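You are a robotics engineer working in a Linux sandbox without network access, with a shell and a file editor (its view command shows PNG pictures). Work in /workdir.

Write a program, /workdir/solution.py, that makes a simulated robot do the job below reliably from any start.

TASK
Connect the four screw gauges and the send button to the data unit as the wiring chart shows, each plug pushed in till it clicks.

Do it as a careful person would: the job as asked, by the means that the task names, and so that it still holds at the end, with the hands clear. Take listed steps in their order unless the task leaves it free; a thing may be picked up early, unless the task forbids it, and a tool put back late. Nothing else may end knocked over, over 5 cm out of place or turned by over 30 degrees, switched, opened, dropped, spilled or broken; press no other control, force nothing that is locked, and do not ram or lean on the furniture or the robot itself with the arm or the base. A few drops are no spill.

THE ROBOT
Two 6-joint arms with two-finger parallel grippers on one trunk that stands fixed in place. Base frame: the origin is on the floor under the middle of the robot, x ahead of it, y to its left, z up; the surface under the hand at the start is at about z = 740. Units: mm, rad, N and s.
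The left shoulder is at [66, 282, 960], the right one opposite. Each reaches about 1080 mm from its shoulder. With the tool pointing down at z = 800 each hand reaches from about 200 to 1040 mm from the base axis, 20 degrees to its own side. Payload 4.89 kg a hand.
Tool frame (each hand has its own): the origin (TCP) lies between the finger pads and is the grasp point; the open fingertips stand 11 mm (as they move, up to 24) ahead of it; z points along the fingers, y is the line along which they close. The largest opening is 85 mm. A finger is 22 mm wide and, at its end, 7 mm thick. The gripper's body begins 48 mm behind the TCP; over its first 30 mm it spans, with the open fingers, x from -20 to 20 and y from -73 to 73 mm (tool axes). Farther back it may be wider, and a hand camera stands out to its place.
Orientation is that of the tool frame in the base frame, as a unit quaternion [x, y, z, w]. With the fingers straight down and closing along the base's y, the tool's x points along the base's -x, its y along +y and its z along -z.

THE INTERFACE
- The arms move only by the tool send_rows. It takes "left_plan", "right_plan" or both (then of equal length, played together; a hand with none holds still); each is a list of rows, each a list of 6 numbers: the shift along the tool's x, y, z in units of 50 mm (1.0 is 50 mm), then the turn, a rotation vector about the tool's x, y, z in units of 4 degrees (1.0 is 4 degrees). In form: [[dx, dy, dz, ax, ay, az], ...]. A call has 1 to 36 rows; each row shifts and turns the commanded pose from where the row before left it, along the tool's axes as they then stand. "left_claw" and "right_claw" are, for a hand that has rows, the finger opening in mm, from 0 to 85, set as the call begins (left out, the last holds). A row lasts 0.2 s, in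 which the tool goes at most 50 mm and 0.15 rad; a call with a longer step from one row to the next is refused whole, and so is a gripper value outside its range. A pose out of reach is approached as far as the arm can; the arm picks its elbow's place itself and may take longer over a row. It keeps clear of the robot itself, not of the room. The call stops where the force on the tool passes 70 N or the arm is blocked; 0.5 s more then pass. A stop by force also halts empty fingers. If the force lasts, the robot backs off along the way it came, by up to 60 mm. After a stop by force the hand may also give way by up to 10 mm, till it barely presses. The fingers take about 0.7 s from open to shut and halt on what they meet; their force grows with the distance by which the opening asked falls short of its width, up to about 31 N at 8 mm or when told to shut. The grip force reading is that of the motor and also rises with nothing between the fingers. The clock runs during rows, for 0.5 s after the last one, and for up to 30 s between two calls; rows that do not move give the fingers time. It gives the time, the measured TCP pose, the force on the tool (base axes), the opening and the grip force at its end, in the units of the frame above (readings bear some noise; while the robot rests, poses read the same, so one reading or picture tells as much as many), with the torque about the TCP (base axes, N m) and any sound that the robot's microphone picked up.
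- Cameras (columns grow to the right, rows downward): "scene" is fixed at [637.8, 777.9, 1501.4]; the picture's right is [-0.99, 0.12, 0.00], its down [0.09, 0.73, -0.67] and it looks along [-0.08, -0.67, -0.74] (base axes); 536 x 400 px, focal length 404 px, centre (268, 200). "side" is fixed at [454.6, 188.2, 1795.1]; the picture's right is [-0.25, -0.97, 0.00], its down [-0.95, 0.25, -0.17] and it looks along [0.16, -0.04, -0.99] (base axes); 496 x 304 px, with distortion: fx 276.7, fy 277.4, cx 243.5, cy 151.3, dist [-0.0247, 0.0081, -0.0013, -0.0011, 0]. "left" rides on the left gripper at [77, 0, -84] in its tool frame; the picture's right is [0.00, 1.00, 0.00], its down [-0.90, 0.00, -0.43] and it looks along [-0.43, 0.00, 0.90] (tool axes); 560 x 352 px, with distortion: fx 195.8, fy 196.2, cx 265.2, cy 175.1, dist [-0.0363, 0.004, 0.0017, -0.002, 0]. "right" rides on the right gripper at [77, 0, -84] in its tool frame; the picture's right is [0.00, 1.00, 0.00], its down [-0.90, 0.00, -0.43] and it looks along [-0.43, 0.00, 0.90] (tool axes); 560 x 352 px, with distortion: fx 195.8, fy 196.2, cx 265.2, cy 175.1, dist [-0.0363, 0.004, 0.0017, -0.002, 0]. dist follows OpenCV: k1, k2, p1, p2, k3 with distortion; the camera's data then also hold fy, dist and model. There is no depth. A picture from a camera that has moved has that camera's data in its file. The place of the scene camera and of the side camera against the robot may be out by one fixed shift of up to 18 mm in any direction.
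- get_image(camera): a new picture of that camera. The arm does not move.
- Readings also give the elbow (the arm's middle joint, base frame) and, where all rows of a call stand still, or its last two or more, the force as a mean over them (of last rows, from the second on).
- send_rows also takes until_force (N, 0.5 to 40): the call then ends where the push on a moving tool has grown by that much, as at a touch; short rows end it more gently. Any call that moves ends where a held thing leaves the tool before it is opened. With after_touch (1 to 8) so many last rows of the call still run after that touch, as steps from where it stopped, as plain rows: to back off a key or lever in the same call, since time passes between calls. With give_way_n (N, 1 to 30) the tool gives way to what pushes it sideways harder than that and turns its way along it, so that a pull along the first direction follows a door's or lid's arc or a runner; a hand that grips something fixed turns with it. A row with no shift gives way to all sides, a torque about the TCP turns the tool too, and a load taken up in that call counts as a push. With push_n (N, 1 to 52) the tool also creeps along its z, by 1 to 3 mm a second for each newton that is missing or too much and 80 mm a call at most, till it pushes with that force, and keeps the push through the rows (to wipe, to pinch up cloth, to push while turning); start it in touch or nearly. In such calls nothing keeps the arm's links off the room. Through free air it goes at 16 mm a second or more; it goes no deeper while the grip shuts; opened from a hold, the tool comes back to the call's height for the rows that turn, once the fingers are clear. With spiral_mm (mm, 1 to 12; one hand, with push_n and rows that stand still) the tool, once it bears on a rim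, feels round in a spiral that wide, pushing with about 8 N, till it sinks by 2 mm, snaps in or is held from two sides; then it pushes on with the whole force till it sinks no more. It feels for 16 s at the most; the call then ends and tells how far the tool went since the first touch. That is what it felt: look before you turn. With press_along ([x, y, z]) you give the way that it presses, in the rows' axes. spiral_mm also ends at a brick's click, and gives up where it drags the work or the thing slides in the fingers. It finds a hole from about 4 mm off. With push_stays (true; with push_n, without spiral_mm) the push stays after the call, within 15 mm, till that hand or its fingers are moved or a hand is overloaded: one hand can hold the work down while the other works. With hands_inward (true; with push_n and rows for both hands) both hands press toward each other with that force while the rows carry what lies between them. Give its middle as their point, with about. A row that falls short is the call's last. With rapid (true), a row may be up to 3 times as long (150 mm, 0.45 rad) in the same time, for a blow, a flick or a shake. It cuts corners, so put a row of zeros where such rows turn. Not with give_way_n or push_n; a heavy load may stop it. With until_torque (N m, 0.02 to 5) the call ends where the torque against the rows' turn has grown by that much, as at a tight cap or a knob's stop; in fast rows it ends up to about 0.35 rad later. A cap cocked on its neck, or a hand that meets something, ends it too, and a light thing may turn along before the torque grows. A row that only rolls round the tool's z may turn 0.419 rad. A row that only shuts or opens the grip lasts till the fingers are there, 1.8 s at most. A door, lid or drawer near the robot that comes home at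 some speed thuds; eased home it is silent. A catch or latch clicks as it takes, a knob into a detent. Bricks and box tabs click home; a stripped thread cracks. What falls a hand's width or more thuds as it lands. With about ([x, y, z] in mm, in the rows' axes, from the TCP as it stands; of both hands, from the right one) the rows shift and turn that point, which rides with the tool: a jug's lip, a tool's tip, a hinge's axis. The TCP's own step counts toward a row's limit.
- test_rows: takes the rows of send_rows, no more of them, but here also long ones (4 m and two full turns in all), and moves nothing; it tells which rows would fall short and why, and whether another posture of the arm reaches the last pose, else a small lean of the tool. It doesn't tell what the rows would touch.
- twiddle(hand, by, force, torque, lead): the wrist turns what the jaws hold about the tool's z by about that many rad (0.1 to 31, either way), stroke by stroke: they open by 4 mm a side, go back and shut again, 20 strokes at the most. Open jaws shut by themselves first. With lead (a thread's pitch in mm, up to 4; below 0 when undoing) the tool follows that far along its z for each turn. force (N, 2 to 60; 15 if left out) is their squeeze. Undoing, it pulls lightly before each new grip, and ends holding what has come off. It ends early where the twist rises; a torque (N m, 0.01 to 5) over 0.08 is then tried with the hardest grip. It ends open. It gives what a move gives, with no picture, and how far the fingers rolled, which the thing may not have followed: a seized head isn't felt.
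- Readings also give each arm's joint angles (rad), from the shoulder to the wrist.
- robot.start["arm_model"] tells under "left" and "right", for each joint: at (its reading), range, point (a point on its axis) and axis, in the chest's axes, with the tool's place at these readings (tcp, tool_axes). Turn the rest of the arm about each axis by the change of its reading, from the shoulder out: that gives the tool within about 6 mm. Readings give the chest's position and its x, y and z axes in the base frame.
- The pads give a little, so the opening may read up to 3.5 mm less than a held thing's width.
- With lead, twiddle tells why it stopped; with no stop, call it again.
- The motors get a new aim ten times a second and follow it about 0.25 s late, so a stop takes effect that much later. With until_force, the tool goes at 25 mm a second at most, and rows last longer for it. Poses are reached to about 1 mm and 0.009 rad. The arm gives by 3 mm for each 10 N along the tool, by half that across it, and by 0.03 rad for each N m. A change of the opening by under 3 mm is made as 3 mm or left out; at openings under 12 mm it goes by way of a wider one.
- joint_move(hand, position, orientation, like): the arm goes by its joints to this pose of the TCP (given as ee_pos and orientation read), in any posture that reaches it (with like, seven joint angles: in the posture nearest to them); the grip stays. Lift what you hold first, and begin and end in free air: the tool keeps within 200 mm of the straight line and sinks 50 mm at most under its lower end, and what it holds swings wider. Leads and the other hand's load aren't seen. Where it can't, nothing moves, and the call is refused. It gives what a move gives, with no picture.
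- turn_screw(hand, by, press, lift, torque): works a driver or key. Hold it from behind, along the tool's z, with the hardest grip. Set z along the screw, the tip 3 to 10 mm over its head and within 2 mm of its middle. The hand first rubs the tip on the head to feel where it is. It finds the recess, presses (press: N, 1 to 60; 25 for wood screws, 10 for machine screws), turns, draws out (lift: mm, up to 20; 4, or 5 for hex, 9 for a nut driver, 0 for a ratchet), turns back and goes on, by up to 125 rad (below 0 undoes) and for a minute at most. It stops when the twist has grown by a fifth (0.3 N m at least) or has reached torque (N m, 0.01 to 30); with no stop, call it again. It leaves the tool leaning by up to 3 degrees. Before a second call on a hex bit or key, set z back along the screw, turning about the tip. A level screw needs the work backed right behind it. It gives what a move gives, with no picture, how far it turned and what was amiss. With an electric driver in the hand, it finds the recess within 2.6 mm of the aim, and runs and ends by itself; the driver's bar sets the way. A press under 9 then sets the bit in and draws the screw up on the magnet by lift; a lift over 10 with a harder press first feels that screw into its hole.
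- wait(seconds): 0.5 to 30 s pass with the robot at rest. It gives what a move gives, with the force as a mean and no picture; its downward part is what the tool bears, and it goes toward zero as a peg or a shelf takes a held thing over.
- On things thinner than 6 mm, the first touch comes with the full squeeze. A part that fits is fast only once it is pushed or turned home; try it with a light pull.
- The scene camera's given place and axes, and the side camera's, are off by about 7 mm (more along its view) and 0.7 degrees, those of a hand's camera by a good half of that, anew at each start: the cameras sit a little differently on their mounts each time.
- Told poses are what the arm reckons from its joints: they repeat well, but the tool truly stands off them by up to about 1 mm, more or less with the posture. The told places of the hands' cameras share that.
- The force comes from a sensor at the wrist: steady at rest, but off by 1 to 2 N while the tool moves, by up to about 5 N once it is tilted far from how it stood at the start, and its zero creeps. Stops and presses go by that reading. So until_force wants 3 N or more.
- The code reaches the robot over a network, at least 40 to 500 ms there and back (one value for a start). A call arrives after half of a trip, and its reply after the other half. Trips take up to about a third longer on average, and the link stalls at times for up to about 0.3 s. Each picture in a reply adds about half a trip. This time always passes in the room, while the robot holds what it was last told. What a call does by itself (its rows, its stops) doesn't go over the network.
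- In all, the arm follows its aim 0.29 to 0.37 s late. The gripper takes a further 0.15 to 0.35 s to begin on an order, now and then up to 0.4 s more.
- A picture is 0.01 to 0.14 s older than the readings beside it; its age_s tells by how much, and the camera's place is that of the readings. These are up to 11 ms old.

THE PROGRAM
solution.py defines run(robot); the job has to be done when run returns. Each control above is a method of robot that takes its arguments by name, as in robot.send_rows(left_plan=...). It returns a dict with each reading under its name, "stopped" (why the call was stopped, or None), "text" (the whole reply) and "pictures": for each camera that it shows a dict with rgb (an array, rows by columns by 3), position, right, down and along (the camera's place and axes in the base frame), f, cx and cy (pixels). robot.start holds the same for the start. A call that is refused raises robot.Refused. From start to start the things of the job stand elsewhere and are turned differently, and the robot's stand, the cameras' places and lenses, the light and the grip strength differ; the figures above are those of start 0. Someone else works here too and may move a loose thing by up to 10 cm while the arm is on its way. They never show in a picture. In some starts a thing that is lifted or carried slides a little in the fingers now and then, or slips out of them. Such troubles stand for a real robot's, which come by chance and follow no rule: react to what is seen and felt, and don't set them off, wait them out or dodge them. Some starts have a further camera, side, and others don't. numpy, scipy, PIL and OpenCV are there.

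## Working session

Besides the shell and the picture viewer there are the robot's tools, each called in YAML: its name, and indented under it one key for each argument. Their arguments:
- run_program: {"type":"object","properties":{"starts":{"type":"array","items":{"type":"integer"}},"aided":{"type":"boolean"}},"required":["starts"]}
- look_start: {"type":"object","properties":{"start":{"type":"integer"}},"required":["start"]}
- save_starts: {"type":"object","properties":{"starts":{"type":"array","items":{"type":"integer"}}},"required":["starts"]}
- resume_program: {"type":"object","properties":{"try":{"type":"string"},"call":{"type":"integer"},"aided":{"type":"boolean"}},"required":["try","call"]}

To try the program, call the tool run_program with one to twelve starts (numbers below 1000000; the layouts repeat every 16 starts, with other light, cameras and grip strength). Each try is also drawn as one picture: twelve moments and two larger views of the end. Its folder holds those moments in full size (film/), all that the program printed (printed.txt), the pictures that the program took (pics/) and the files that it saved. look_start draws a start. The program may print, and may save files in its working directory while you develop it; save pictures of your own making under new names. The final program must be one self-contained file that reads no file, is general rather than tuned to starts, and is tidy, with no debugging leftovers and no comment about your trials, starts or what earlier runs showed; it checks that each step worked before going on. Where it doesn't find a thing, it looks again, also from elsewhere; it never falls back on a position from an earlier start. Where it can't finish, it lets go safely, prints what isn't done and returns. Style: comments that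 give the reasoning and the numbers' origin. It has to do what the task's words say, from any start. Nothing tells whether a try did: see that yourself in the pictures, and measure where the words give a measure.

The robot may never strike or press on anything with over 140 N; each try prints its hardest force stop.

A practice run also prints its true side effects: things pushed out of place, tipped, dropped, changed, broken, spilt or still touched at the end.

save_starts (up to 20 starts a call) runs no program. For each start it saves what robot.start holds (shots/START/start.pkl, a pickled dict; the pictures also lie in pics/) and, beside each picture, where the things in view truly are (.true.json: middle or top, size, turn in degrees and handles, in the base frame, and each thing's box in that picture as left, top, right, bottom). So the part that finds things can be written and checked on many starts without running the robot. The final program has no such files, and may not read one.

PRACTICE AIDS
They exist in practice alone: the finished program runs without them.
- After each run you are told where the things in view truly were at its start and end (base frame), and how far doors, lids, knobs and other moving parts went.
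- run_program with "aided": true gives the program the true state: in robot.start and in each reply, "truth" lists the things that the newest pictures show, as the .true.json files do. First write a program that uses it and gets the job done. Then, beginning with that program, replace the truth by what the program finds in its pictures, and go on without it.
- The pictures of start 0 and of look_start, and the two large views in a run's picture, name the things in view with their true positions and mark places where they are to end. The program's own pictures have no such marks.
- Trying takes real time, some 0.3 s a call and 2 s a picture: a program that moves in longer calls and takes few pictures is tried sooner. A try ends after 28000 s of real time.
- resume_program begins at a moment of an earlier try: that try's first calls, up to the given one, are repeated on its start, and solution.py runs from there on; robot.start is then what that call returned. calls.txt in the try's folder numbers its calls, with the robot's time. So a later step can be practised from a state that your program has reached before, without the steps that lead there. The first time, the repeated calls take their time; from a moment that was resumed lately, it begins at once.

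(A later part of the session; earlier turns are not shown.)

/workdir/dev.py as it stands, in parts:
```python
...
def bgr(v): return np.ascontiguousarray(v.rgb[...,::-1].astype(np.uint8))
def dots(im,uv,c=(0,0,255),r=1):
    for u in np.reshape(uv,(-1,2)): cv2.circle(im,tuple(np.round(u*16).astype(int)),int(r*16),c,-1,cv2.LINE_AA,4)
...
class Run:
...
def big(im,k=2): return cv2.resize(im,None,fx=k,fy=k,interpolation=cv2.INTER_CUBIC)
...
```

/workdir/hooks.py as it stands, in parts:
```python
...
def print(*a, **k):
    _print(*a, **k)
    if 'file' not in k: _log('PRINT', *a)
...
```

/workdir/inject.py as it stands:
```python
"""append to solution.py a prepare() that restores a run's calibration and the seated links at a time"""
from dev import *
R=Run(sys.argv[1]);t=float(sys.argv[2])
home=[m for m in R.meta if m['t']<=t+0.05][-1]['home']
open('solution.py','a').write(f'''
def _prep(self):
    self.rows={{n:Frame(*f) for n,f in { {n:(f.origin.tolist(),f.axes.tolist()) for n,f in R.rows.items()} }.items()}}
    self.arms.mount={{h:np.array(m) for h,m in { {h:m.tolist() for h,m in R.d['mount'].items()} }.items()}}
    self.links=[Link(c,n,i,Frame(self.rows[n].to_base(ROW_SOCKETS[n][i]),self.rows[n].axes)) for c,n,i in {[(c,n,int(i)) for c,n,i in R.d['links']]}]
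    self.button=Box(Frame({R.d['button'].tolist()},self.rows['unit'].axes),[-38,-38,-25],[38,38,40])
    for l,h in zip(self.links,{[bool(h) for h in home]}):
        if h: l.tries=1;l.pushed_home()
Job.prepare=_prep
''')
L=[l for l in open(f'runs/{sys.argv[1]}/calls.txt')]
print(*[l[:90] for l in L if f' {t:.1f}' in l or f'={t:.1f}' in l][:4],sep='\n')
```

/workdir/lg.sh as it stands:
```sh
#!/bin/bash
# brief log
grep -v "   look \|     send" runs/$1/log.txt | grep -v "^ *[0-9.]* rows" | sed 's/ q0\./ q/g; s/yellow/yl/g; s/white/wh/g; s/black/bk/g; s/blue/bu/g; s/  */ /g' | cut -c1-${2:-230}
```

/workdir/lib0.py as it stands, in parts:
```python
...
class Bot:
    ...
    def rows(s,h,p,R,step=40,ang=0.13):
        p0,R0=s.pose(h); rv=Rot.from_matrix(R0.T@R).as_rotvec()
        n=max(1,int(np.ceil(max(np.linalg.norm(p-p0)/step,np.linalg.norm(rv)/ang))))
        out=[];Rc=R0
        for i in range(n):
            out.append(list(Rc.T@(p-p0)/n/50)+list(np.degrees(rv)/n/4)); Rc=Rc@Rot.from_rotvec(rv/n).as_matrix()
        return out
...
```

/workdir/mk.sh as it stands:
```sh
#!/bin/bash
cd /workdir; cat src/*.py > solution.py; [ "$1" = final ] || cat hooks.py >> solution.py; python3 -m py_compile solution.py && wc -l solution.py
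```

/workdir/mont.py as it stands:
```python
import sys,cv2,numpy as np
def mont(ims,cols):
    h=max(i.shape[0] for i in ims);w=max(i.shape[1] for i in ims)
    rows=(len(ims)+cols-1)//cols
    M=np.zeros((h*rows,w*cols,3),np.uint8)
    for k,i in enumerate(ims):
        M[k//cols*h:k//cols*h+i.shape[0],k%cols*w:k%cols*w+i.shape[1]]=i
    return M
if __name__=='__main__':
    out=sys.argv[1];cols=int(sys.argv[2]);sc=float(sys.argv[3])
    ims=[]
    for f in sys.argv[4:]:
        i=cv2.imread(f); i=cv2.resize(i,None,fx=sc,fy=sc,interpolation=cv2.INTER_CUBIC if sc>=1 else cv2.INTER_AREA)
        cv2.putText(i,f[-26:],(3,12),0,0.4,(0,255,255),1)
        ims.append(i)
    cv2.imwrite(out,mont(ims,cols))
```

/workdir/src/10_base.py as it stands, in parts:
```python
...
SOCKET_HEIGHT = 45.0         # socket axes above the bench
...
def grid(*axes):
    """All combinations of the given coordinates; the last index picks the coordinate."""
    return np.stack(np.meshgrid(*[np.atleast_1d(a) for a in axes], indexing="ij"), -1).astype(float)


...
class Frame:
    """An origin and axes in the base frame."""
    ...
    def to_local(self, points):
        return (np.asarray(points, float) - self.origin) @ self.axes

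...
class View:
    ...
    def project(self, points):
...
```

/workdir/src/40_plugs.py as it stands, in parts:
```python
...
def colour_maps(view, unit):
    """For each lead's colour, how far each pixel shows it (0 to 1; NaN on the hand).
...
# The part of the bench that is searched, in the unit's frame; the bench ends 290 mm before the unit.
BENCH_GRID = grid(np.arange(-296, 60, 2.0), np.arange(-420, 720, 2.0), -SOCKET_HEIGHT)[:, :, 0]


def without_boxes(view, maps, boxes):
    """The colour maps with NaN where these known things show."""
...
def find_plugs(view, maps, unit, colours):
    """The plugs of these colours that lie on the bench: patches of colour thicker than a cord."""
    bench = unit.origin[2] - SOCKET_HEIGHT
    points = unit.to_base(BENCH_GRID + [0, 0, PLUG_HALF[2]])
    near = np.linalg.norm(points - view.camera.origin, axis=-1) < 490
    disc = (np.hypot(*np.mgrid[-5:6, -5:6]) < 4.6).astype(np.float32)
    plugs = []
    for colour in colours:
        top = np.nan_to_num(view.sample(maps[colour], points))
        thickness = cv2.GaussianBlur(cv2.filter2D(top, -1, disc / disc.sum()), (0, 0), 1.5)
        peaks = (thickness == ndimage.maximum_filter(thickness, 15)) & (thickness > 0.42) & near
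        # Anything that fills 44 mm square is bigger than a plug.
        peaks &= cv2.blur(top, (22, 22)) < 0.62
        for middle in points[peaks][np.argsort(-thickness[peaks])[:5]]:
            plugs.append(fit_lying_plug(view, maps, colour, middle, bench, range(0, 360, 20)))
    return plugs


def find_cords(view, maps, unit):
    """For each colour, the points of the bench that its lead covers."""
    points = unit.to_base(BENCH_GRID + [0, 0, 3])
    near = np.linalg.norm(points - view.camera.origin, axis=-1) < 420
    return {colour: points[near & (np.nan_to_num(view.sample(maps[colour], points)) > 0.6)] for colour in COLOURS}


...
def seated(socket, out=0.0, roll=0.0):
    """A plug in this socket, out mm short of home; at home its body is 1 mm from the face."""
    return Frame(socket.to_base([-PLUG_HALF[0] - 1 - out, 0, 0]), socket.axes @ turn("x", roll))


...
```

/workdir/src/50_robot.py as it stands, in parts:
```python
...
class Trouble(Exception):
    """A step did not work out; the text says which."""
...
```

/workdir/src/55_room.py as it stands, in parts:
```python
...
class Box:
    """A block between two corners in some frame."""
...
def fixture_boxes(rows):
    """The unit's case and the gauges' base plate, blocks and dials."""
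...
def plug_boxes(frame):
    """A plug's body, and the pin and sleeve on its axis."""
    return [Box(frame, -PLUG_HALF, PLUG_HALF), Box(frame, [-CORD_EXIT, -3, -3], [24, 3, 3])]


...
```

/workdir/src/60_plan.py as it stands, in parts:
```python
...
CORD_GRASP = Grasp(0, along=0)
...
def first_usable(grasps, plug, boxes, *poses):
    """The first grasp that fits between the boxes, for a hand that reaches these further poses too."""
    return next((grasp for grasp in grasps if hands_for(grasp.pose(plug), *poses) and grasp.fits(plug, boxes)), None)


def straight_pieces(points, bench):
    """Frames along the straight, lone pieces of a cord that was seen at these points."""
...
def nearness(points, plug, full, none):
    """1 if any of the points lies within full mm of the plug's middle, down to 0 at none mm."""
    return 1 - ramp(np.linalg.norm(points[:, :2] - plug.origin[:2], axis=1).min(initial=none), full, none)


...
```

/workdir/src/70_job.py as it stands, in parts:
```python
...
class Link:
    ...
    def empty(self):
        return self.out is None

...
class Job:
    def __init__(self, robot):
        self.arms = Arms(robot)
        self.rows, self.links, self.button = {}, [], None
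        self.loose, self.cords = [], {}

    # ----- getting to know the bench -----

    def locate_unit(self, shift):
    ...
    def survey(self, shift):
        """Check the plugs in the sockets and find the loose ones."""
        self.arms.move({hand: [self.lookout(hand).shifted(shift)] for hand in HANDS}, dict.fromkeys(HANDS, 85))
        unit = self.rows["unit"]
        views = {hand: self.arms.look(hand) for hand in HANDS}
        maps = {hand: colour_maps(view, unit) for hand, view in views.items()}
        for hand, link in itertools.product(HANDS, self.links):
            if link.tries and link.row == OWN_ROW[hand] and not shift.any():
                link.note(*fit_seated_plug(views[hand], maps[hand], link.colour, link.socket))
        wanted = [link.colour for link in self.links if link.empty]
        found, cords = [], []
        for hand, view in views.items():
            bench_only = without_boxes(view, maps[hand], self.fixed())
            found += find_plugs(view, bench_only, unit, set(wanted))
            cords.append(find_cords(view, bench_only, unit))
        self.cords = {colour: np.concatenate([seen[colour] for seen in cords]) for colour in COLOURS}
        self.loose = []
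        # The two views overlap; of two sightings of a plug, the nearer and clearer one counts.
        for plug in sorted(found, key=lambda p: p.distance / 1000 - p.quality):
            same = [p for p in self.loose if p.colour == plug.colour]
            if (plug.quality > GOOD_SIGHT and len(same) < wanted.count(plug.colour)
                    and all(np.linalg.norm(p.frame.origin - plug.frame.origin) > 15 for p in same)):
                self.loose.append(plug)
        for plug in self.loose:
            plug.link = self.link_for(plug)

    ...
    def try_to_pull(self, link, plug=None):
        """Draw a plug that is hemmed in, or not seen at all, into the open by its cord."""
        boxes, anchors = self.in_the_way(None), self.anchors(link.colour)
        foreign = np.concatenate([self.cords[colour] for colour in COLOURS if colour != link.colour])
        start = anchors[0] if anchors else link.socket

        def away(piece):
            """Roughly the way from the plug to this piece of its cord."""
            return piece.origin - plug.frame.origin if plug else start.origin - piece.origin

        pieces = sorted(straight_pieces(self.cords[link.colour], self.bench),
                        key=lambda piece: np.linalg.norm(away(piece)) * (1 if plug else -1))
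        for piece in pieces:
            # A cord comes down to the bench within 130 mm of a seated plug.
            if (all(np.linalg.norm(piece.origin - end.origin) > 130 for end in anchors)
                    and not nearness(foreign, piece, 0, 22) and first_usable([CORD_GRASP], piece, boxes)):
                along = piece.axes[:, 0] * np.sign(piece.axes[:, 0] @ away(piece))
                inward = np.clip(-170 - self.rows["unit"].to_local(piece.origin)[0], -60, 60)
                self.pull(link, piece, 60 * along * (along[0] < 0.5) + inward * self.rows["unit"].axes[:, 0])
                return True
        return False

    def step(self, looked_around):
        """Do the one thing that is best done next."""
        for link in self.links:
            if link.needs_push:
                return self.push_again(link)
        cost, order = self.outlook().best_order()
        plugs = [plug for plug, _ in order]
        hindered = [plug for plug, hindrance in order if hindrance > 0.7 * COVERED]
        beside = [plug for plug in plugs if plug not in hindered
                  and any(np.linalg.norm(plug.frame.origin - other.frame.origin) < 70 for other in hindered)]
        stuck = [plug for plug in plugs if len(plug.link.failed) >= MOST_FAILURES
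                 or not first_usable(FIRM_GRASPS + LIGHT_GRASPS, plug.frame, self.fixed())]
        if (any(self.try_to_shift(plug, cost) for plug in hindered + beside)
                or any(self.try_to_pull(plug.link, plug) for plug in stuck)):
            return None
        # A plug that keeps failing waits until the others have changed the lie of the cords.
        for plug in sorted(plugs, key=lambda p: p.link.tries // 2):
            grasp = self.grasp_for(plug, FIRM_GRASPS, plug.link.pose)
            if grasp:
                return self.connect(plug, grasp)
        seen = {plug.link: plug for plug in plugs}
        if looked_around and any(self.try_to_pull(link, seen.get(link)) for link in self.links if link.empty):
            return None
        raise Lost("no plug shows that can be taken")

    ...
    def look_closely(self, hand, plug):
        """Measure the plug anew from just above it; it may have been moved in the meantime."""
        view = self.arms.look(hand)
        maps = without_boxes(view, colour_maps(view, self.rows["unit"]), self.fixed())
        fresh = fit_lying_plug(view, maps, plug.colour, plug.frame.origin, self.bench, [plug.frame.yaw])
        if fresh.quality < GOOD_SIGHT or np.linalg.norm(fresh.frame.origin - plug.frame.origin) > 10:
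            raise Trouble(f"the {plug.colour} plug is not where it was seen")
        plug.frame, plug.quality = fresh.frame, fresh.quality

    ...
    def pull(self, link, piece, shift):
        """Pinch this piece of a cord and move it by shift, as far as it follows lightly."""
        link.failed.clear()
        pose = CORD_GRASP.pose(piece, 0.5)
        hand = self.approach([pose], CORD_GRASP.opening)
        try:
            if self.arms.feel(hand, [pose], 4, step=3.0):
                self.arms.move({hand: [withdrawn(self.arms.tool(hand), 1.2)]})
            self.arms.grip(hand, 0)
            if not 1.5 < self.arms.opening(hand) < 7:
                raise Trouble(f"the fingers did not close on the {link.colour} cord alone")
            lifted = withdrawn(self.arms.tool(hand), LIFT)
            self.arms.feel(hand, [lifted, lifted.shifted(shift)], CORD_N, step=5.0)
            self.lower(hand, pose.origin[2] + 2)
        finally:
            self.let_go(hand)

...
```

```bash
cd /workdir && ./mk.sh && python3 inject.py 015_start16 462.3; ./lg.sh 015_start16 200 | tail -12; ls runs | tail -30
```

```text
1529 solution.py
212 462.3 s get_image

 453.6 PRINT Trying again, as no plug shows that can be taken.
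 457.1 SURVEY || 
 457.1 order 0.0 
 457.1 PRINT Trying again, as no plug shows that can be taken.
 459.5 SURVEY || 
 459.5 order 0.0 
 459.5 PRINT Trying again, as no plug shows that can be taken.
 462.0 SURVEY wh(-9,-92,-56 q56) || redg:-0.3/90 blug:-0.2/88 yelg:0.2/90 whig:0.7/79 yelu:0.5/91 redu:0.6/87 bluu:-0.0/86 blau:-4.4/66
 462.0 order 6.3 whiu:6.3
 462.0 PRINT Trying again, as no plug shows that can be taken.
 462.0 PRINT Stopped: no plug shows that can be taken
 462.0 PRINT Not done: wh plug into socket 3 from the left of the unit
005_start0
006_start0
007_start0
008_start0
009_start0
009_start13
009_start15
009_start5
010_start0
011_start0
012_start0
013_start0
014_start0
014_start1
014_start2
014_start3
014_start4
014_start5
015_start16
015_start21
015_start23
015_start25
015_start28
015_start31
016_start32
016_start37
016_start39
016_start41
016_start44
016_start47
```

resume_program:
  try: "015_start16"
  call: 212
  aided: true

```text
start 16: the program ran to its end; ended at 524 s after 43 calls; force stops 0; side effects: none; picture: runs/017_start16/film.png
truly, at the start (base frame, mm): red lead middle [544.0, 222.0, 743.0]; red plug middle [550.0, 476.0, 748.0], turned -92.0 degrees; red plug middle [539.0, -31.0, 748.0], turned -81.0 degrees; blue lead middle [632.0, 216.0, 743.0]; blue plug middle [631.0, 480.0, 748.0], turned -71.0 degrees; blue plug middle [633.0, -48.0, 748.0], turned -81.0 degrees; yellow lead middle [484.0, 170.0, 743.0]; yellow plug middle [494.0, 364.0, 748.0], turned -111.0 degrees; yellow plug middle [474.0, -23.0, 748.0], turned -40.0 degrees; white lead middle [667.0, 130.0, 743.0]; white plug middle [649.0, 333.0, 748.0], turned -74.0 degrees; white plug middle [684.0, -73.0, 748.0], turned -78.0 degrees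; black lead middle [611.0, -237.0, 743.0]; black plug middle [586.0, -147.0, 748.0], turned 62.0 degrees; wiring chart middle [940.0, -89.0, 908.0], turned -105.0 degrees
truly, at the end (base frame, mm): red lead middle [616.0, 233.0, 764.0]; red plug middle [694.0, 430.0, 785.0], turned 97.0 degrees; red plug middle [694.0, 39.0, 785.0], turned 32.0 degrees; blue lead middle [616.0, 155.0, 759.0]; blue plug middle [694.0, 360.0, 785.0], turned 170.0 degrees; blue plug middle [694.0, -49.0, 785.0], turned -31.0 degrees; yellow lead middle [604.0, 182.0, 766.0]; yellow plug middle [694.0, 290.0, 785.0], turned 102.0 degrees; yellow plug middle [694.0, 83.0, 785.0], turned 15.0 degrees; white lead middle [629.0, 86.0, 753.0]; white plug middle [694.0, 220.0, 785.0], turned 108.0 degrees; white plug middle [696.0, -95.0, 748.0], turned -161.0 degrees; black lead middle [620.0, -155.0, 762.0]; black plug middle [696.0, -93.0, 785.0], turned 150.0 degrees; wiring chart middle [967.0, -86.0, 908.0], turned -99.0 degrees
Trying again, as the white plug is not where it was seen.
Trying again, as no plug shows that can be taken.
Trying again, as no plug shows that can be taken.
Trying again, as no plug shows that can be taken.
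Trying again, as no plug shows that can be taken.
Trying again, as no plug shows that can be taken.
Trying again, as no plug shows that can be taken.
Trying again, as no plug shows that can be taken.
Trying again, as no plug shows that can be taken.
Trying again, as no plug shows that can be taken.
Stopped: no plug shows that can be taken
Not done: white plug into socket 3 from the left of the unit
t 523.4 pics 23 pushes 1 shifts None tries [1, 1, 1, 1, 1, 1, 1, 1, 2] cpu 17
```

```bash
cd /workdir && ./lg.sh 017_start16 200; cat top.py crop.py dev.py show.py | head -120
```

```text
 463.6 SURVEY wh(62,-173,126 q64) || redg:-0.2/90 blug:0.3/88 yelg:1.0/89 whig:0.5/89 yelu:0.4/92 redu:0.9/88 bluu:0.1/86 blau:-4.7/67
 463.6 order 0.1 whiu:0.1
 463.6 CONNECT wh(62,-173,126 q64) unit 2 (20, 5, -3.0, 0.0)
 474.0 PRINT Trying again, as the wh plug is not where it was seen.
 478.1 SURVEY wh(-12,-91,-62 q65) || redg:-0.3/90 blug:0.1/87 yelg:0.8/89 whig:1.0/89 yelu:0.5/92 redu:0.6/88 whiu:-1.0/4! bluu:0.4/87 blau:-4.3/66
 478.1 order 6.3 whiu:6.3
 478.1 PRINT Trying again, as no plug shows that can be taken.
 481.6 SURVEY wh(-8,-96,-57 q75) || 
 481.6 order 6.2 whiu:6.2
 481.6 PRINT Trying again, as no plug shows that can be taken.
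 485.9 SURVEY wh(-9,-90,-56 q57) || 
 485.9 order 6.2 whiu:6.2
 485.9 PRINT Trying again, as no plug shows that can be taken.
 489.0 SURVEY wh(-13,-90,-62 q72) || 
 489.0 order 6.0 whiu:6.0
 489.0 PRINT Trying again, as no plug shows that can be taken.
 492.2 SURVEY wh(-13,-92,-63 q66) || redg:-0.1/90 blug:0.5/88 yelg:0.7/90 whig:0.5/89 yelu:0.4/92 redu:0.7/88 whiu:-0.7/4! bluu:-0.4/86 blau:-2.3/68
 492.2 order 6.3 whiu:6.3
 492.2 PUSH AGAIN bk plug into socket 5 from the left of the unit -2.3081690823375935
 509.9 SURVEY wh(-13,-91,-62 q60) || redg:-0.0/90 blug:0.4/87 yelg:0.8/90 whig:0.8/89 yelu:0.4/92 redu:0.6/88 whiu:-2.2/6! bluu:0.2/86 blau:-4.2/67
 509.9 order 6.3 whiu:6.3
 509.9 PRINT Trying again, as no plug shows that can be taken.
 513.6 SURVEY wh(-10,-94,-60 q81) || 
 513.6 order 6.2 whiu:6.2
 513.6 PRINT Trying again, as no plug shows that can be taken.
 518.1 SURVEY || 
 518.1 order 0.0 
 518.1 PRINT Trying again, as no plug shows that can be taken.
 520.2 SURVEY wh(-8,-92,-57 q69) || 
 520.2 order 6.0 whiu:6.0
 520.2 PRINT Trying again, as no plug shows that can be taken.
 523.4 SURVEY || redg:0.0/89 blug:0.5/87 yelg:0.8/91 whig:0.5/90 yelu:0.6/91 redu:0.4/88 whiu:0.4/2! bluu:0.1/86 blau:-4.4/65
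 523.4 order 0.0 
 523.4 PRINT Trying again, as no plug shows that can be taken.
 523.4 PRINT Stopped: no plug shows that can be taken
 523.4 PRINT Not done: wh plug into socket 3 from the left of the unit
from dev import *
def mosaic(R,i,sc=1.5,z=-37):
    P=R.U.to_base(grid(np.arange(30,-290,-sc),np.arange(640,-300,-sc),z)[:,:,0])
    a,b=[np.nan_to_num(R[k].sample(R[k].rgb,P)) for k in (i,i+1)]
    w=(R.U.to_local(P)[...,1:2]>160)
    return np.ascontiguousarray(np.where(w,a,b)[...,::-1].astype(np.uint8))
def topx(R,P,sc=1.5):
    L=R.U.to_local(P);return np.stack([(640-L[...,1])/sc,(30-L[...,0])/sc],-1)
def surveys(R): return [i for i,m in enumerate(R.meta) if m['tag']=='survey' and m['hand']=='left']
if __name__=='__main__':
    ims=[]
    for r in sys.argv[1:]:
        r,_,t0=r.partition(':');R=Run(r)
        ims+=[label(mosaic(R,i),f"{r} #{i} t={R.meta[i]['t']}") for i in surveys(R) if R.meta[i]['t']>=float(t0 or 0)]
    cv2.imwrite('v/a.png',mont(ims,3))
from dev import *
def crop(R,i,colour,k=5,half=45):
    v=R[i];T=R.true(i,colour);t=min(T,key=lambda t:np.linalg.norm(t['centre']-v.tool.origin));c=np.array(t['centre'])
    maps=without_boxes(v,colour_maps(v,R.U),fixture_boxes(R.rows))
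    p=fit_lying_plug(v,maps,colour,c,R.bench,range(0,360,20))
    u=np.round(v.project(c)).astype(int);x0,y0=max(u[0]-half,0),max(u[1]-half,0)
    ims=[big(bgr(v)[y0:y0+2*half,x0:x0+2*half],k),big(cv2.cvtColor((np.nan_to_num(maps[colour],nan=0.3)[y0:y0+2*half,x0:x0+2*half]*255).astype(np.uint8),8),k)]
    tf=Frame(c+p.frame.axes[:,0]*(0 if colour=='black' else 2),p.frame.axes)
    for im in ims:
        for f,col in ((p.frame,(255,0,255)),(tf,(0,255,0))):
            dots(im,(v.project(f.to_base(grid([-14,14],[-8,8],[-8,8]).reshape(-1,3)))-[x0,y0]+0.5)*k,col,1.5)
    return [label(ims[0],f'{i} {p.frame.origin-tf.origin}'),ims[1]]
if __name__=='__main__':
    ims=[]
    for a in sys.argv[2:]:
        r,i=a.split(':');ims+=crop(Run(r),int(i),sys.argv[1],3)
    cv2.imwrite('v/a.png',mont(ims,6))
import glob,json,pickle,cv2,time,sys,numpy as np
np.set_printoptions(precision=2,suppress=True,linewidth=200)
for _f in sorted(glob.glob('/workdir/src/*.py')): exec(compile(open(_f).read(),_f,'exec'))
from mont import mont
def startview(i,h):
    s=pickle.load(open(f'/workdir/shots/{i}/start.pkl','rb'))
    return View(s['pictures'][h],Frame(s[h+'_ee_pos'],Rotation.from_quat(s[h+'_orientation']).as_matrix()),s[h+'_gripper_width'],np.zeros(6))
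def bgr(v): return np.ascontiguousarray(v.rgb[...,::-1].astype(np.uint8))
def dots(im,uv,c=(0,0,255),r=1):
    for u in np.reshape(uv,(-1,2)): cv2.circle(im,tuple(np.round(u*16).astype(int)),int(r*16),c,-1,cv2.LINE_AA,4)
def load(run):
    d=pickle.load(open(f'/workdir/runs/{run}/data.pkl','rb'))
    return {k:(View(v[0],Frame(v[1],v[2]),v[3],np.zeros(6)) if k!='U' else v) for k,v in d.items()}
def loadcal(run):
    D=load(run);X,U,G=pickle.load(open(f'/workdir/runs/{run}/cal.pkl','rb'))
    for k,v in D.items():
        if k!='U': v.remount(X['left' if k.startswith('left') or k=='sl' else 'right'][:6])
    return D,Frame(U,np.eye(3)),Frame(G,np.eye(3))
def truth(i):
    th={}
    for f in glob.glob(f'/workdir/shots/{i%16}/pics/*.true.json'):
        for t in json.load(open(f))['things']:
            if 'plug' in t['name']: th[tuple(t['centre'])]=t['name'].split()[0]
    return th
class Run:
    def __init__(s,run):
        d=pickle.load(open(f'/workdir/runs/{run}/views.pkl','rb'));s.d=d
        s.rows={n:Frame(*f) for n,f in d['rows'].items()};s.U=s.rows['unit'];s.meta=d['views']
        s.bench=np.mean([r.origin[2] for r in s.rows.values()])-45
        s.links=[Link(c,n,i,Frame(s.rows[n].to_base(ROW_SOCKETS[n][i]),s.rows[n].axes)) for c,n,i in d['links']]
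    def __getitem__(s,i):
        m=s.meta[i];p=dict(m['pic']);p['rgb']=cv2.imdecode(p['rgb'],1)
        return View(p,Frame(m['origin'],m['axes']),m['opening'],s.d['mount'][m['hand']])
    def true(s,i,colour):
        t=s.meta[i]['truth'] or []
        if isinstance(t,dict): t=t['things']
        return [x for x in t if x['name']==colour+' plug']
def big(im,k=2): return cv2.resize(im,None,fx=k,fy=k,interpolation=cv2.INTER_CUBIC)
def label(im,t): cv2.putText(im,str(t),(3,14),0,0.5,(0,255,255),1);return im
from dev import *
R=Run(sys.argv[1]);cols=int(sys.argv[2]);k=float(sys.argv[3])
cv2.imwrite('v/a.png',mont([label(big(bgr(R[int(i)])[:290],k),f"{i} {R.meta[int(i)]['hand']} {R.meta[int(i)]['tag']} {R.meta[int(i)]['t']}") for i in sys.argv[4:]],cols))
```

```bash
cd /workdir && grep "look" runs/017_start16/log.txt | head -14; python3 show.py 017_start16 2 1.5 1 2 4 6 8 10
```

```text
 463.6    look 0 left survey
 463.6    look 1 right survey
 469.8    look 2 right hover
 478.1    look 3 left survey
 478.1    look 4 right survey
 481.6    look 5 left survey
 481.6    look 6 right survey
 485.9    look 7 left survey
 485.9    look 8 right survey
 489.0    look 9 left survey
 489.0    look 10 right survey
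 492.2    look 11 left survey
 492.2    look 12 right survey
 509.9    look 13 left survey
```

View /workdir/v/a.png

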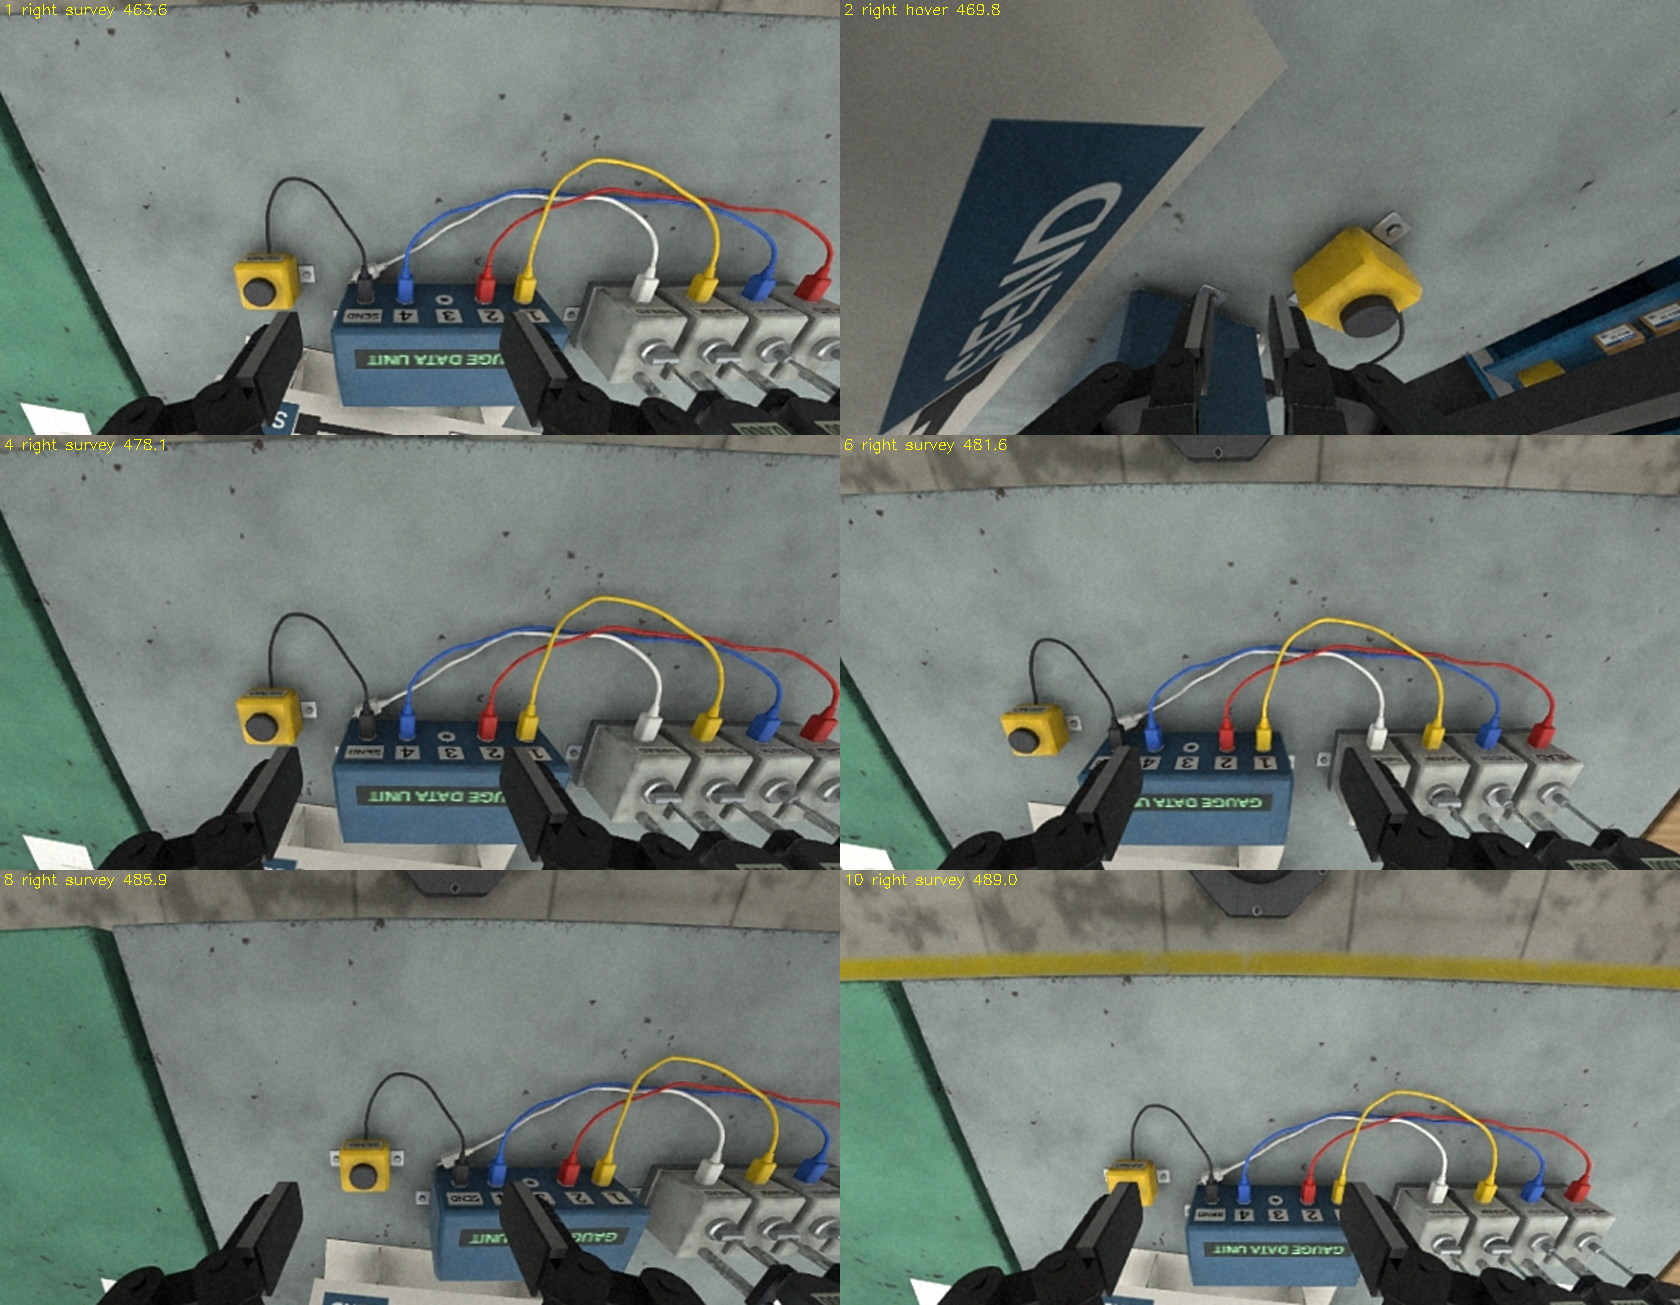

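```bash
cd /workdir && cat offline.py; cat > t_pull.py <<'E'
from dev import *
R=Run(sys.argv[1]);colour=sys.argv[2];ims=[]
for i in map(int,sys.argv[3:]):
    v=R[i];U=R.U
    fx=fixture_boxes(R.rows)+[Box(Frame(R.d['button'],U.axes),[-38,-38,-25],[38,38,40])]+[b for l,h in zip(R.links,R.meta[i]['home']) if h for b in plug_boxes(seated(l.socket))]
    m=without_boxes(v,colour_maps(v,U),fx)
    C=find_cords(v,m,U)
    im=big(bgr(v)[:290],1.5)
    dots(im,v.project(C[colour])*1.5,(255,0,255),0.5)
    for p in straight_pieces(C[colour],R.bench):
        dots(im,v.project(p.origin-[0,0,5])*1.5,(0,255,0),2)
    for p in find_plugs(v,m,U,[colour]):
        print(i,U.to_local(p.frame.origin),p.quality);dots(im,v.project(p.frame.origin)*1.5,(0,0,255),3)
    ims+=[im,big(cv2.cvtColor((np.nan_to_num(m[colour],nan=0.3)[:290]*255).astype(np.uint8),8),1.5)]
cv2.imwrite('v/a.png',mont(ims,2))
E
python3 t_pull.py 017_start16 white 1 4
```

```text
from top import *
class FakeArms:
    def __init__(s,R,i): s.R,s.i=R,i
    def move(s,*a,**k): pass
    def look(s,h): return s.R[s.i+(h=='right')]
def job_at(R,i):
    j=Job.__new__(Job);j.arms=FakeArms(R,i);j.rows=R.rows
    j.links=[Link(l.colour,l.row,l.index,l.socket) for l in R.links]
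    j.button=Box(Frame(R.d['button'],R.U.axes),[-38,-38,-25],[38,38,40])
    for l,h in zip(j.links,R.meta[i]['home']):
        if h: l.tries=1;l.pushed_home()
    j.survey(np.zeros(3));return j
def P(j,p): return '%s(%.0f,%.0f,%.0f%s)'%(p.colour[:3],*j.rows['unit'].to_local(p.frame.origin)[:2],p.frame.yaw,' under '+','.join(p.under) if p.under else '')
if __name__=='__main__':
  for r in sys.argv[1:]:
    r,_,n=r.partition(':');R=Run(r);j=job_at(R,surveys(R)[int(n or 0)])
    print(r,' '.join(P(j,p) for p in j.loose))
    def sh(p,g,s):
        print('  SHIFT',P(j,p),tuple(g),R.U.to_local(s.origin)[:2]);p.frame=s;p.link.shifts+=1
    class Done(Exception): pass
    def cn(p,g): raise Done
    j.shift=sh;j.connect=cn
    try:
        while 1:
            t=time.time();c,o=j.outlook().best_order();t1=time.time()-t
            print('  order %.1f'%c,' '.join('%s%s:%.1f'%(p.colour[:3],p.link.row[0],h) for p,h in o),'(%.2fs)'%t1);t=time.time();j.step();print('  %.1fs'%(time.time()-t))
    except Done: pass
1 [-12.56 -91.44 -37.  ] 0.5534798695382213
1 [  61.57 -172.77  -37.  ] 0.6407298822959036
1 [-58.29 247.62 -37.  ] 0.4571946520223706
4 [-13.96 -90.61 -37.  ] 0.5893665340302291
```

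View /workdir/v/a.png

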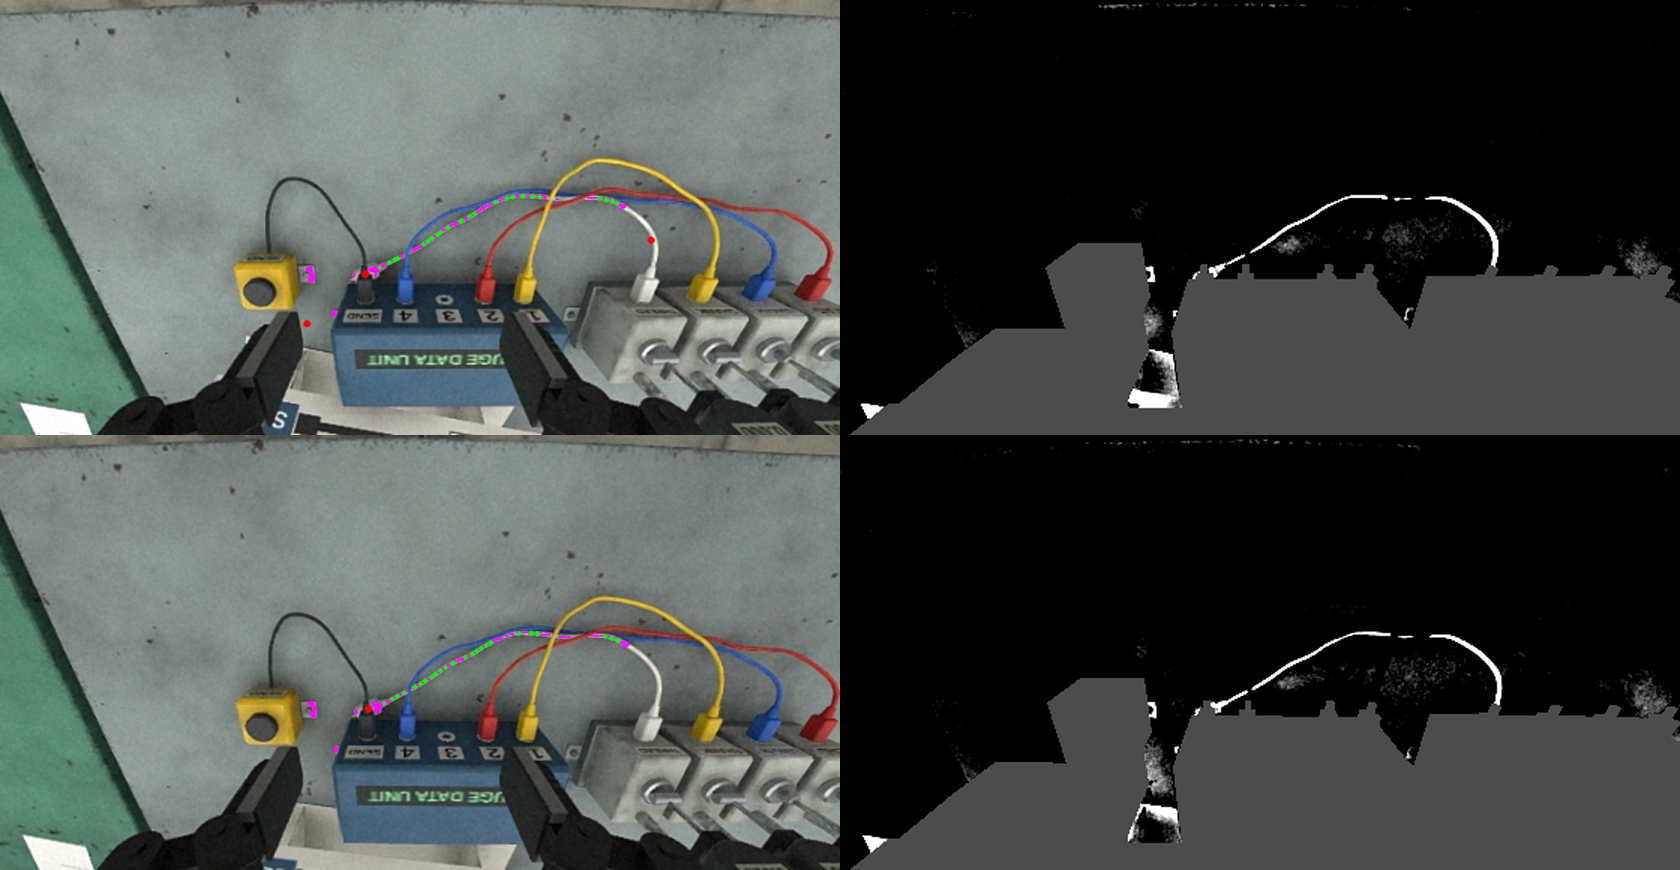

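```bash
cd /workdir && python3 - <<'E'
import re
p='src/70_job.py';s=open(p).read()
s=s.replace('''        self.loose, self.cords = [], {}

''','''        self.loose, self.cords = [], {}
        self.misses = np.empty((0, 3))       # places where a closer look or a pinch found nothing to take

''',1)
s=s.replace('''        for plug in sorted(found, key=lambda p: p.distance / 1000 - p.quality):
''','''        for plug in sorted(found, key=lambda p: p.distance / 1000 - p.quality + nearness(self.misses, p.frame, 8, 12)):
''',1)
old=s[s.index('        pieces = sorted(straight_pieces('):s.index('    def step(self')]
new='''        def drawback(piece):
            """Untried and lone pieces come first, and of those the nearest to the plug."""
            return (1000 * nearness(self.misses, piece, 15, 25) + 300 * nearness(foreign, piece, 0, 22)
                    + np.linalg.norm(away(piece)) * (1 if plug else -1))

        for piece in sorted(straight_pieces(self.cords[link.colour], self.bench), key=drawback):
            # A cord comes down to the bench within 130 mm of a seated plug.
            if (all(np.linalg.norm(piece.origin - end.origin) > 130 for end in anchors)
                    and first_usable([CORD_GRASP], piece, boxes)):
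                along = piece.axes[:, 0] * np.sign(piece.axes[:, 0] @ away(piece))
                inward = np.clip(-170 - self.rows["unit"].to_local(piece.origin)[0], -60, 60)
                self.pull(link, piece, 60 * along * (along[0] < 0.5) + inward * self.rows["unit"].axes[:, 0])
                return True
        return False

'''
s=s.replace(old,new,1)
s=s.replace('''            raise Trouble(f"the {plug.colour} plug is not where it was seen")
''','''            self.misses = np.vstack([self.misses, plug.frame.origin])
            raise Trouble(f"the {plug.colour} plug is not where it was seen")
''',1)
s=s.replace('''                raise Trouble(f"the fingers did not close on the {link.colour} cord alone")
''','''                self.misses = np.vstack([self.misses, piece.origin])
                raise Trouble(f"the fingers did not close on the {link.colour} cord alone")
''',1)
open(p,'w').write(s)
p='src/40_plugs.py';s=open(p).read()
s=s.replace('''BENCH_GRID = grid(np.arange(-296, 60, 2.0), np.arange(-420, 720, 2.0), -SOCKET_HEIGHT)[:, :, 0]
''','''BENCH_GRID = grid(np.arange(-296, 60, 2.0), np.arange(-420, 720, 2.0), -SOCKET_HEIGHT)[:, :, 0]
BEFORE_SOCKETS = BENCH_GRID[..., 0] < 15
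''',1)
s=s.replace('''    near = np.linalg.norm(points - view.camera.origin, axis=-1) < 490
    disc''','''    near = BEFORE_SOCKETS & (np.linalg.norm(points - view.camera.origin, axis=-1) < 490)
    disc''',1)
s=s.replace('''    near = np.linalg.norm(points - view.camera.origin, axis=-1) < 420
''','''    near = BEFORE_SOCKETS & (np.linalg.norm(points - view.camera.origin, axis=-1) < 420)
''',1)
open(p,'w').write(s)
E
./mk.sh && python3 inject.py 015_start16 462.3
```

```text
1536 solution.py
212 462.3 s get_image
```

resume_program:
  try: "015_start16"
  call: 212
  aided: true

```text
start 16: the program ran to its end; ended at 679 s after 107 calls; force stops 0; side effects: none; picture: runs/018_start16/film.png
truly, at the start (base frame, mm): red lead middle [544.0, 222.0, 743.0]; red plug middle [550.0, 476.0, 748.0], turned -92.0 degrees; red plug middle [539.0, -31.0, 748.0], turned -81.0 degrees; blue lead middle [632.0, 216.0, 743.0]; blue plug middle [631.0, 480.0, 748.0], turned -71.0 degrees; blue plug middle [633.0, -48.0, 748.0], turned -81.0 degrees; yellow lead middle [484.0, 170.0, 743.0]; yellow plug middle [494.0, 364.0, 748.0], turned -111.0 degrees; yellow plug middle [474.0, -23.0, 748.0], turned -40.0 degrees; white lead middle [667.0, 130.0, 743.0]; white plug middle [649.0, 333.0, 748.0], turned -74.0 degrees; white plug middle [684.0, -73.0, 748.0], turned -78.0 degrees; black lead middle [611.0, -237.0, 743.0]; black plug middle [586.0, -147.0, 748.0], turned 62.0 degrees; wiring chart middle [940.0, -89.0, 908.0], turned -105.0 degrees
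truly, at the end (base frame, mm): red lead middle [614.0, 235.0, 765.0]; red plug middle [694.0, 430.0, 785.0], turned 41.0 degrees; red plug middle [694.0, 39.0, 785.0], turned 141.0 degrees; blue lead middle [611.0, 155.0, 762.0]; blue plug middle [694.0, 359.0, 785.0], turned 81.0 degrees; blue plug middle [694.0, -49.0, 785.0], turned -100.0 degrees; yellow lead middle [604.0, 183.0, 766.0]; yellow plug middle [694.0, 290.0, 785.0], turned 102.0 degrees; yellow plug middle [694.0, 83.0, 785.0], turned 17.0 degrees; white lead middle [602.0, 104.0, 761.0]; white plug middle [694.0, 220.0, 785.0], turned 89.0 degrees; white plug middle [694.0, -5.0, 785.0], turned -92.0 degrees; black lead middle [620.0, -155.0, 762.0]; black plug middle [696.0, -93.0, 785.0], turned 105.0 degrees; wiring chart middle [940.0, -89.0, 908.0], turned -105.0 degrees
Trying again, as the fingers did not close on the white cord alone.
Trying again, as no plug shows that can be taken.
Trying again, as the fingers did not close on the white cord alone.
t 678.9 pics 27 pushes 6 shifts 1 tries [1, 1, 1, 1, 1, 1, 1, 3, 3] cpu 28
```

```bash
cd /workdir && ./lg.sh 018_start16 200; grep -A8 PULL runs/018_start16/log.txt | cut -c1-150 | grep send
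```

```text
 463.6 SURVEY wh(-11,-92,-59 q57) || redg:0.1/90 blug:0.4/88 yelg:0.7/90 whig:0.4/89 yelu:0.7/92 redu:0.8/89 bluu:0.1/87 blau:-4.8/67
 463.6 order 6.3 whiu:6.3
 463.6 PULL wh [-62.4 -6.2] -50 [-98.2 46.3 0. ]
 480.4 PRINT Trying again, as the fingers did not close on the wh cord alone.
 482.7 SURVEY || redg:-0.2/90 blug:0.0/87 yelg:0.5/90 whig:0.4/90 yelu:0.8/92 redu:1.1/88 bluu:1.0/87 blau:-2.6/65
 482.7 order 0.0 
 482.7 PUSH AGAIN bk plug into socket 5 from the left of the unit -2.5899628809122284
 500.4 SURVEY || redg:-0.3/90 blug:-0.1/88 yelg:0.2/90 whig:0.5/89 yelu:0.6/92 redu:0.5/88 bluu:0.3/86 blau:-4.0/67
 500.4 order 0.0 
 500.4 PRINT Trying again, as no plug shows that can be taken.
 503.5 SURVEY wh(-13,-92,-62 q77) || 
 503.5 order 6.2 whiu:6.2
 503.5 PULL wh [-90.3 42. ] -58 [-91.7 51. 0. ]
 520.0 PRINT Trying again, as the fingers did not close on the wh cord alone.
 522.5 SURVEY wh(-13,-92,-61 q58) || redg:0.2/90 blug:0.1/86 yelg:0.7/90 whig:0.6/90 yelu:0.8/91 redu:0.7/88 bluu:0.6/86 blau:-3.7/67
 522.5 order 6.3 whiu:6.3
 522.5 PULL wh [-103. 68.8] -75 [-75.6 58. 0. ]
 547.3 SURVEY wh(-33,-75,-53 q85) || redg:-0.0/90 blug:0.5/86 yelg:0.7/90 whig:0.5/89 yelu:0.5/92 redu:0.9/88 bluu:1.5/77 blau:-0.6/65
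 547.3 order 6.3 whiu:6.3
 547.3 PUSH AGAIN bu plug into socket 4 from the left of the unit 1.5031807292194541
 564.9 SURVEY wh(-33,-75,-54 q84) || redg:-0.0/91 blug:-0.1/86 yelg:0.7/90 whig:0.4/90 yelu:0.9/91 redu:0.8/87 bluu:0.3/87 blau:-0.4/65
 564.9 order 6.3 whiu:6.3
 564.9 PUSH AGAIN bk plug into socket 5 from the left of the unit -0.4421163533749285
 583.4 SURVEY wh(-33,-75,-54 q84) || redg:-0.2/90 blug:0.1/86 yelg:0.5/90 whig:0.1/90 yelu:0.8/91 redu:0.9/88 bluu:0.3/86 blau:0.0/64
 583.4 order 6.3 whiu:6.3
 583.4 PULL wh [-102.7 16.5] -62 [-88.6 52.8 0. ]
 605.9 SURVEY wh(-51,-72,-55 q84) || redg:-0.3/90 blug:0.1/86 yelg:0.5/90 whig:0.3/90 yelu:0.5/92 redu:0.9/88 bluu:1.5/77 blau:-0.6/68
 605.9 order 3.2 whiu:3.2
 605.9 PUSH AGAIN bu plug into socket 4 from the left of the unit 1.5272495713621481
 624.0 SURVEY wh(-51,-72,-55 q83) || redg:-0.0/90 blug:0.3/86 yelg:0.6/90 whig:0.2/89 yelu:0.6/92 redu:0.9/88 bluu:0.1/87 blau:-0.8/65
 624.0 order 3.2 whiu:3.2
 624.0 SHIFT wh(-51,-72,-55 q83) (0, 17, -8, 0) to [-95.9 -72.3]
 630.7 close wh(-51,-72,-56 q89) err [-0. 0.5 0.4] tilt 90
 648.7 SURVEY wh(-94,-72,-55 q84) || redg:0.0/90 blug:0.3/86 yelg:0.6/90 whig:0.3/89 yelu:0.6/91 redu:1.2/88 bluu:0.3/86 blau:-0.1/69
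 648.7 order 0.0 whiu:0.0
 648.7 CONNECT wh(-94,-72,-55 q84) unit 2 (20, 0.0, -3.0, 0.0)
 653.6 close wh(-94,-71,-54 q86) err [ 0.3 -0.2 0.4] tilt 90
 666.8 held err [0. 0. 0.6] tilt 90
 678.9 SURVEY || redg:-0.1/90 blug:0.2/85 yelg:0.6/90 whig:0.7/90 yelu:0.6/91 redu:1.0/88 whiu:0.8/84 bluu:0.1/86 blau:-0.8/67
 474.0      send right 20 {'until_force': 4} [647.8 -12.  767.2] F [-0.4 -0.9  0.5] w 25.3 g 0.1  stopped in row 20 (right hand): the force on the too
 475.1      send right 2 {} [648.  -12.  768.2] F [-0.6 -0.3 -0.6] w 25.3 g 0.1   
 476.9      send right 3 {'right_claw': 0} [647.9 -12.1 768.2] F [-0.5 -0.6 -1.1] w 0.0 g 32.4   
 478.6      send right 3 {'right_claw': 25.0} [647.9 -12.1 768.2] F [-0.4 -0.4 -1.4] w 24.9 g 0.1   
 480.4      send right 5 {} [648.  -12.8 827.5] F [-0.7  0.1 -0.6] w 24.9 g 0.1   
 513.4      send right 20 {'until_force': 4} [620.5  36.5 767.6] F [-0.7 -0.3  0.5] w 25.3 g 0.1  stopped in row 20 (right hand): the force on the too
 514.6      send right 2 {} [620.5  36.3 768.9] F [-1.3 -0.1 -0.1] w 24.9 g 0.1   
 516.5      send right 3 {'right_claw': 0} [620.5  36.2 769. ] F [-0.9 -0.2 -0.1] w 0.0 g 34.8   
 518.5      send right 3 {'right_claw': 25.0} [620.4  36.2 769.1] F [-1.2 -0.1 -0.3] w 24.9 g 0.1   
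 520.0      send right 4 {} [620.4  36.6 828.6] F [-1.5  0.  -0.9] w 24.9 g 0.1   
 533.9      send right 20 {'until_force': 4} [607.6  62.5 764.2] F [-1.   0.4 -0.2] w 24.9 g 0.0   
 535.8      send right 3 {'right_claw': 0} [607.7  62.5 764.6] F [-0.2  0.5  0.8] w 3.5 g 44.4   
 538.9      send right 24 {'until_force': 6.0} [585.4  79.9 784.2] F [ 0.8 -2.1 -0.4] w 3.5 g 44.0  stopped in row 12 (right hand): the force on the t
 541.0      send right 6 {'until_force': 4} [587.   78.9 770.4] F [ 1.4 -3.1 -0.1] w 3.5 g 44.1  stopped in row 6 (right hand): the force on the tool 
 542.8      send right 3 {'right_claw': 25.0} [585.4  79.8 769.6] F [-0.5  0.1 -1. ] w 25.5 g 0.2   
 544.4      send right 4 {} [585.2  79.5 829.5] F [-1.4  0.  -1.3] w 25.5 g 0.1   
 593.4      send right 21 {'until_force': 4} [607.8  11.3 763.9] F [-1.4 -0.4  0. ] w 25.3 g 0.2   
 595.3      send right 3 {'right_claw': 0} [607.7  11.4 764.2] F [-1.2 -0.6 -0.3] w 3.3 g 43.8   
 597.9      send right 25 {'until_force': 6.0} [594.   18.7 783.3] F [ 0.2 -1.4 -1.5] w 3.3 g 43.8  stopped in row 10 (right hand): the force on the t
 600.0      send right 6 {'until_force': 4} [595.6  19.1 770. ] F [ 2.2 -2.2 -0.8] w 3.3 g 43.7  stopped in row 6 (right hand): the force on the tool 
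 601.8      send right 3 {'right_claw': 25.0} [593.9  19.3 769.3] F [-0.5 -0.2 -0.8] w 25.3 g 0.1   
 603.3      send right 4 {} [593.9  19.3 829.5] F [-0.7  0.6 -0.8] w 25.3 g 0.0   
```

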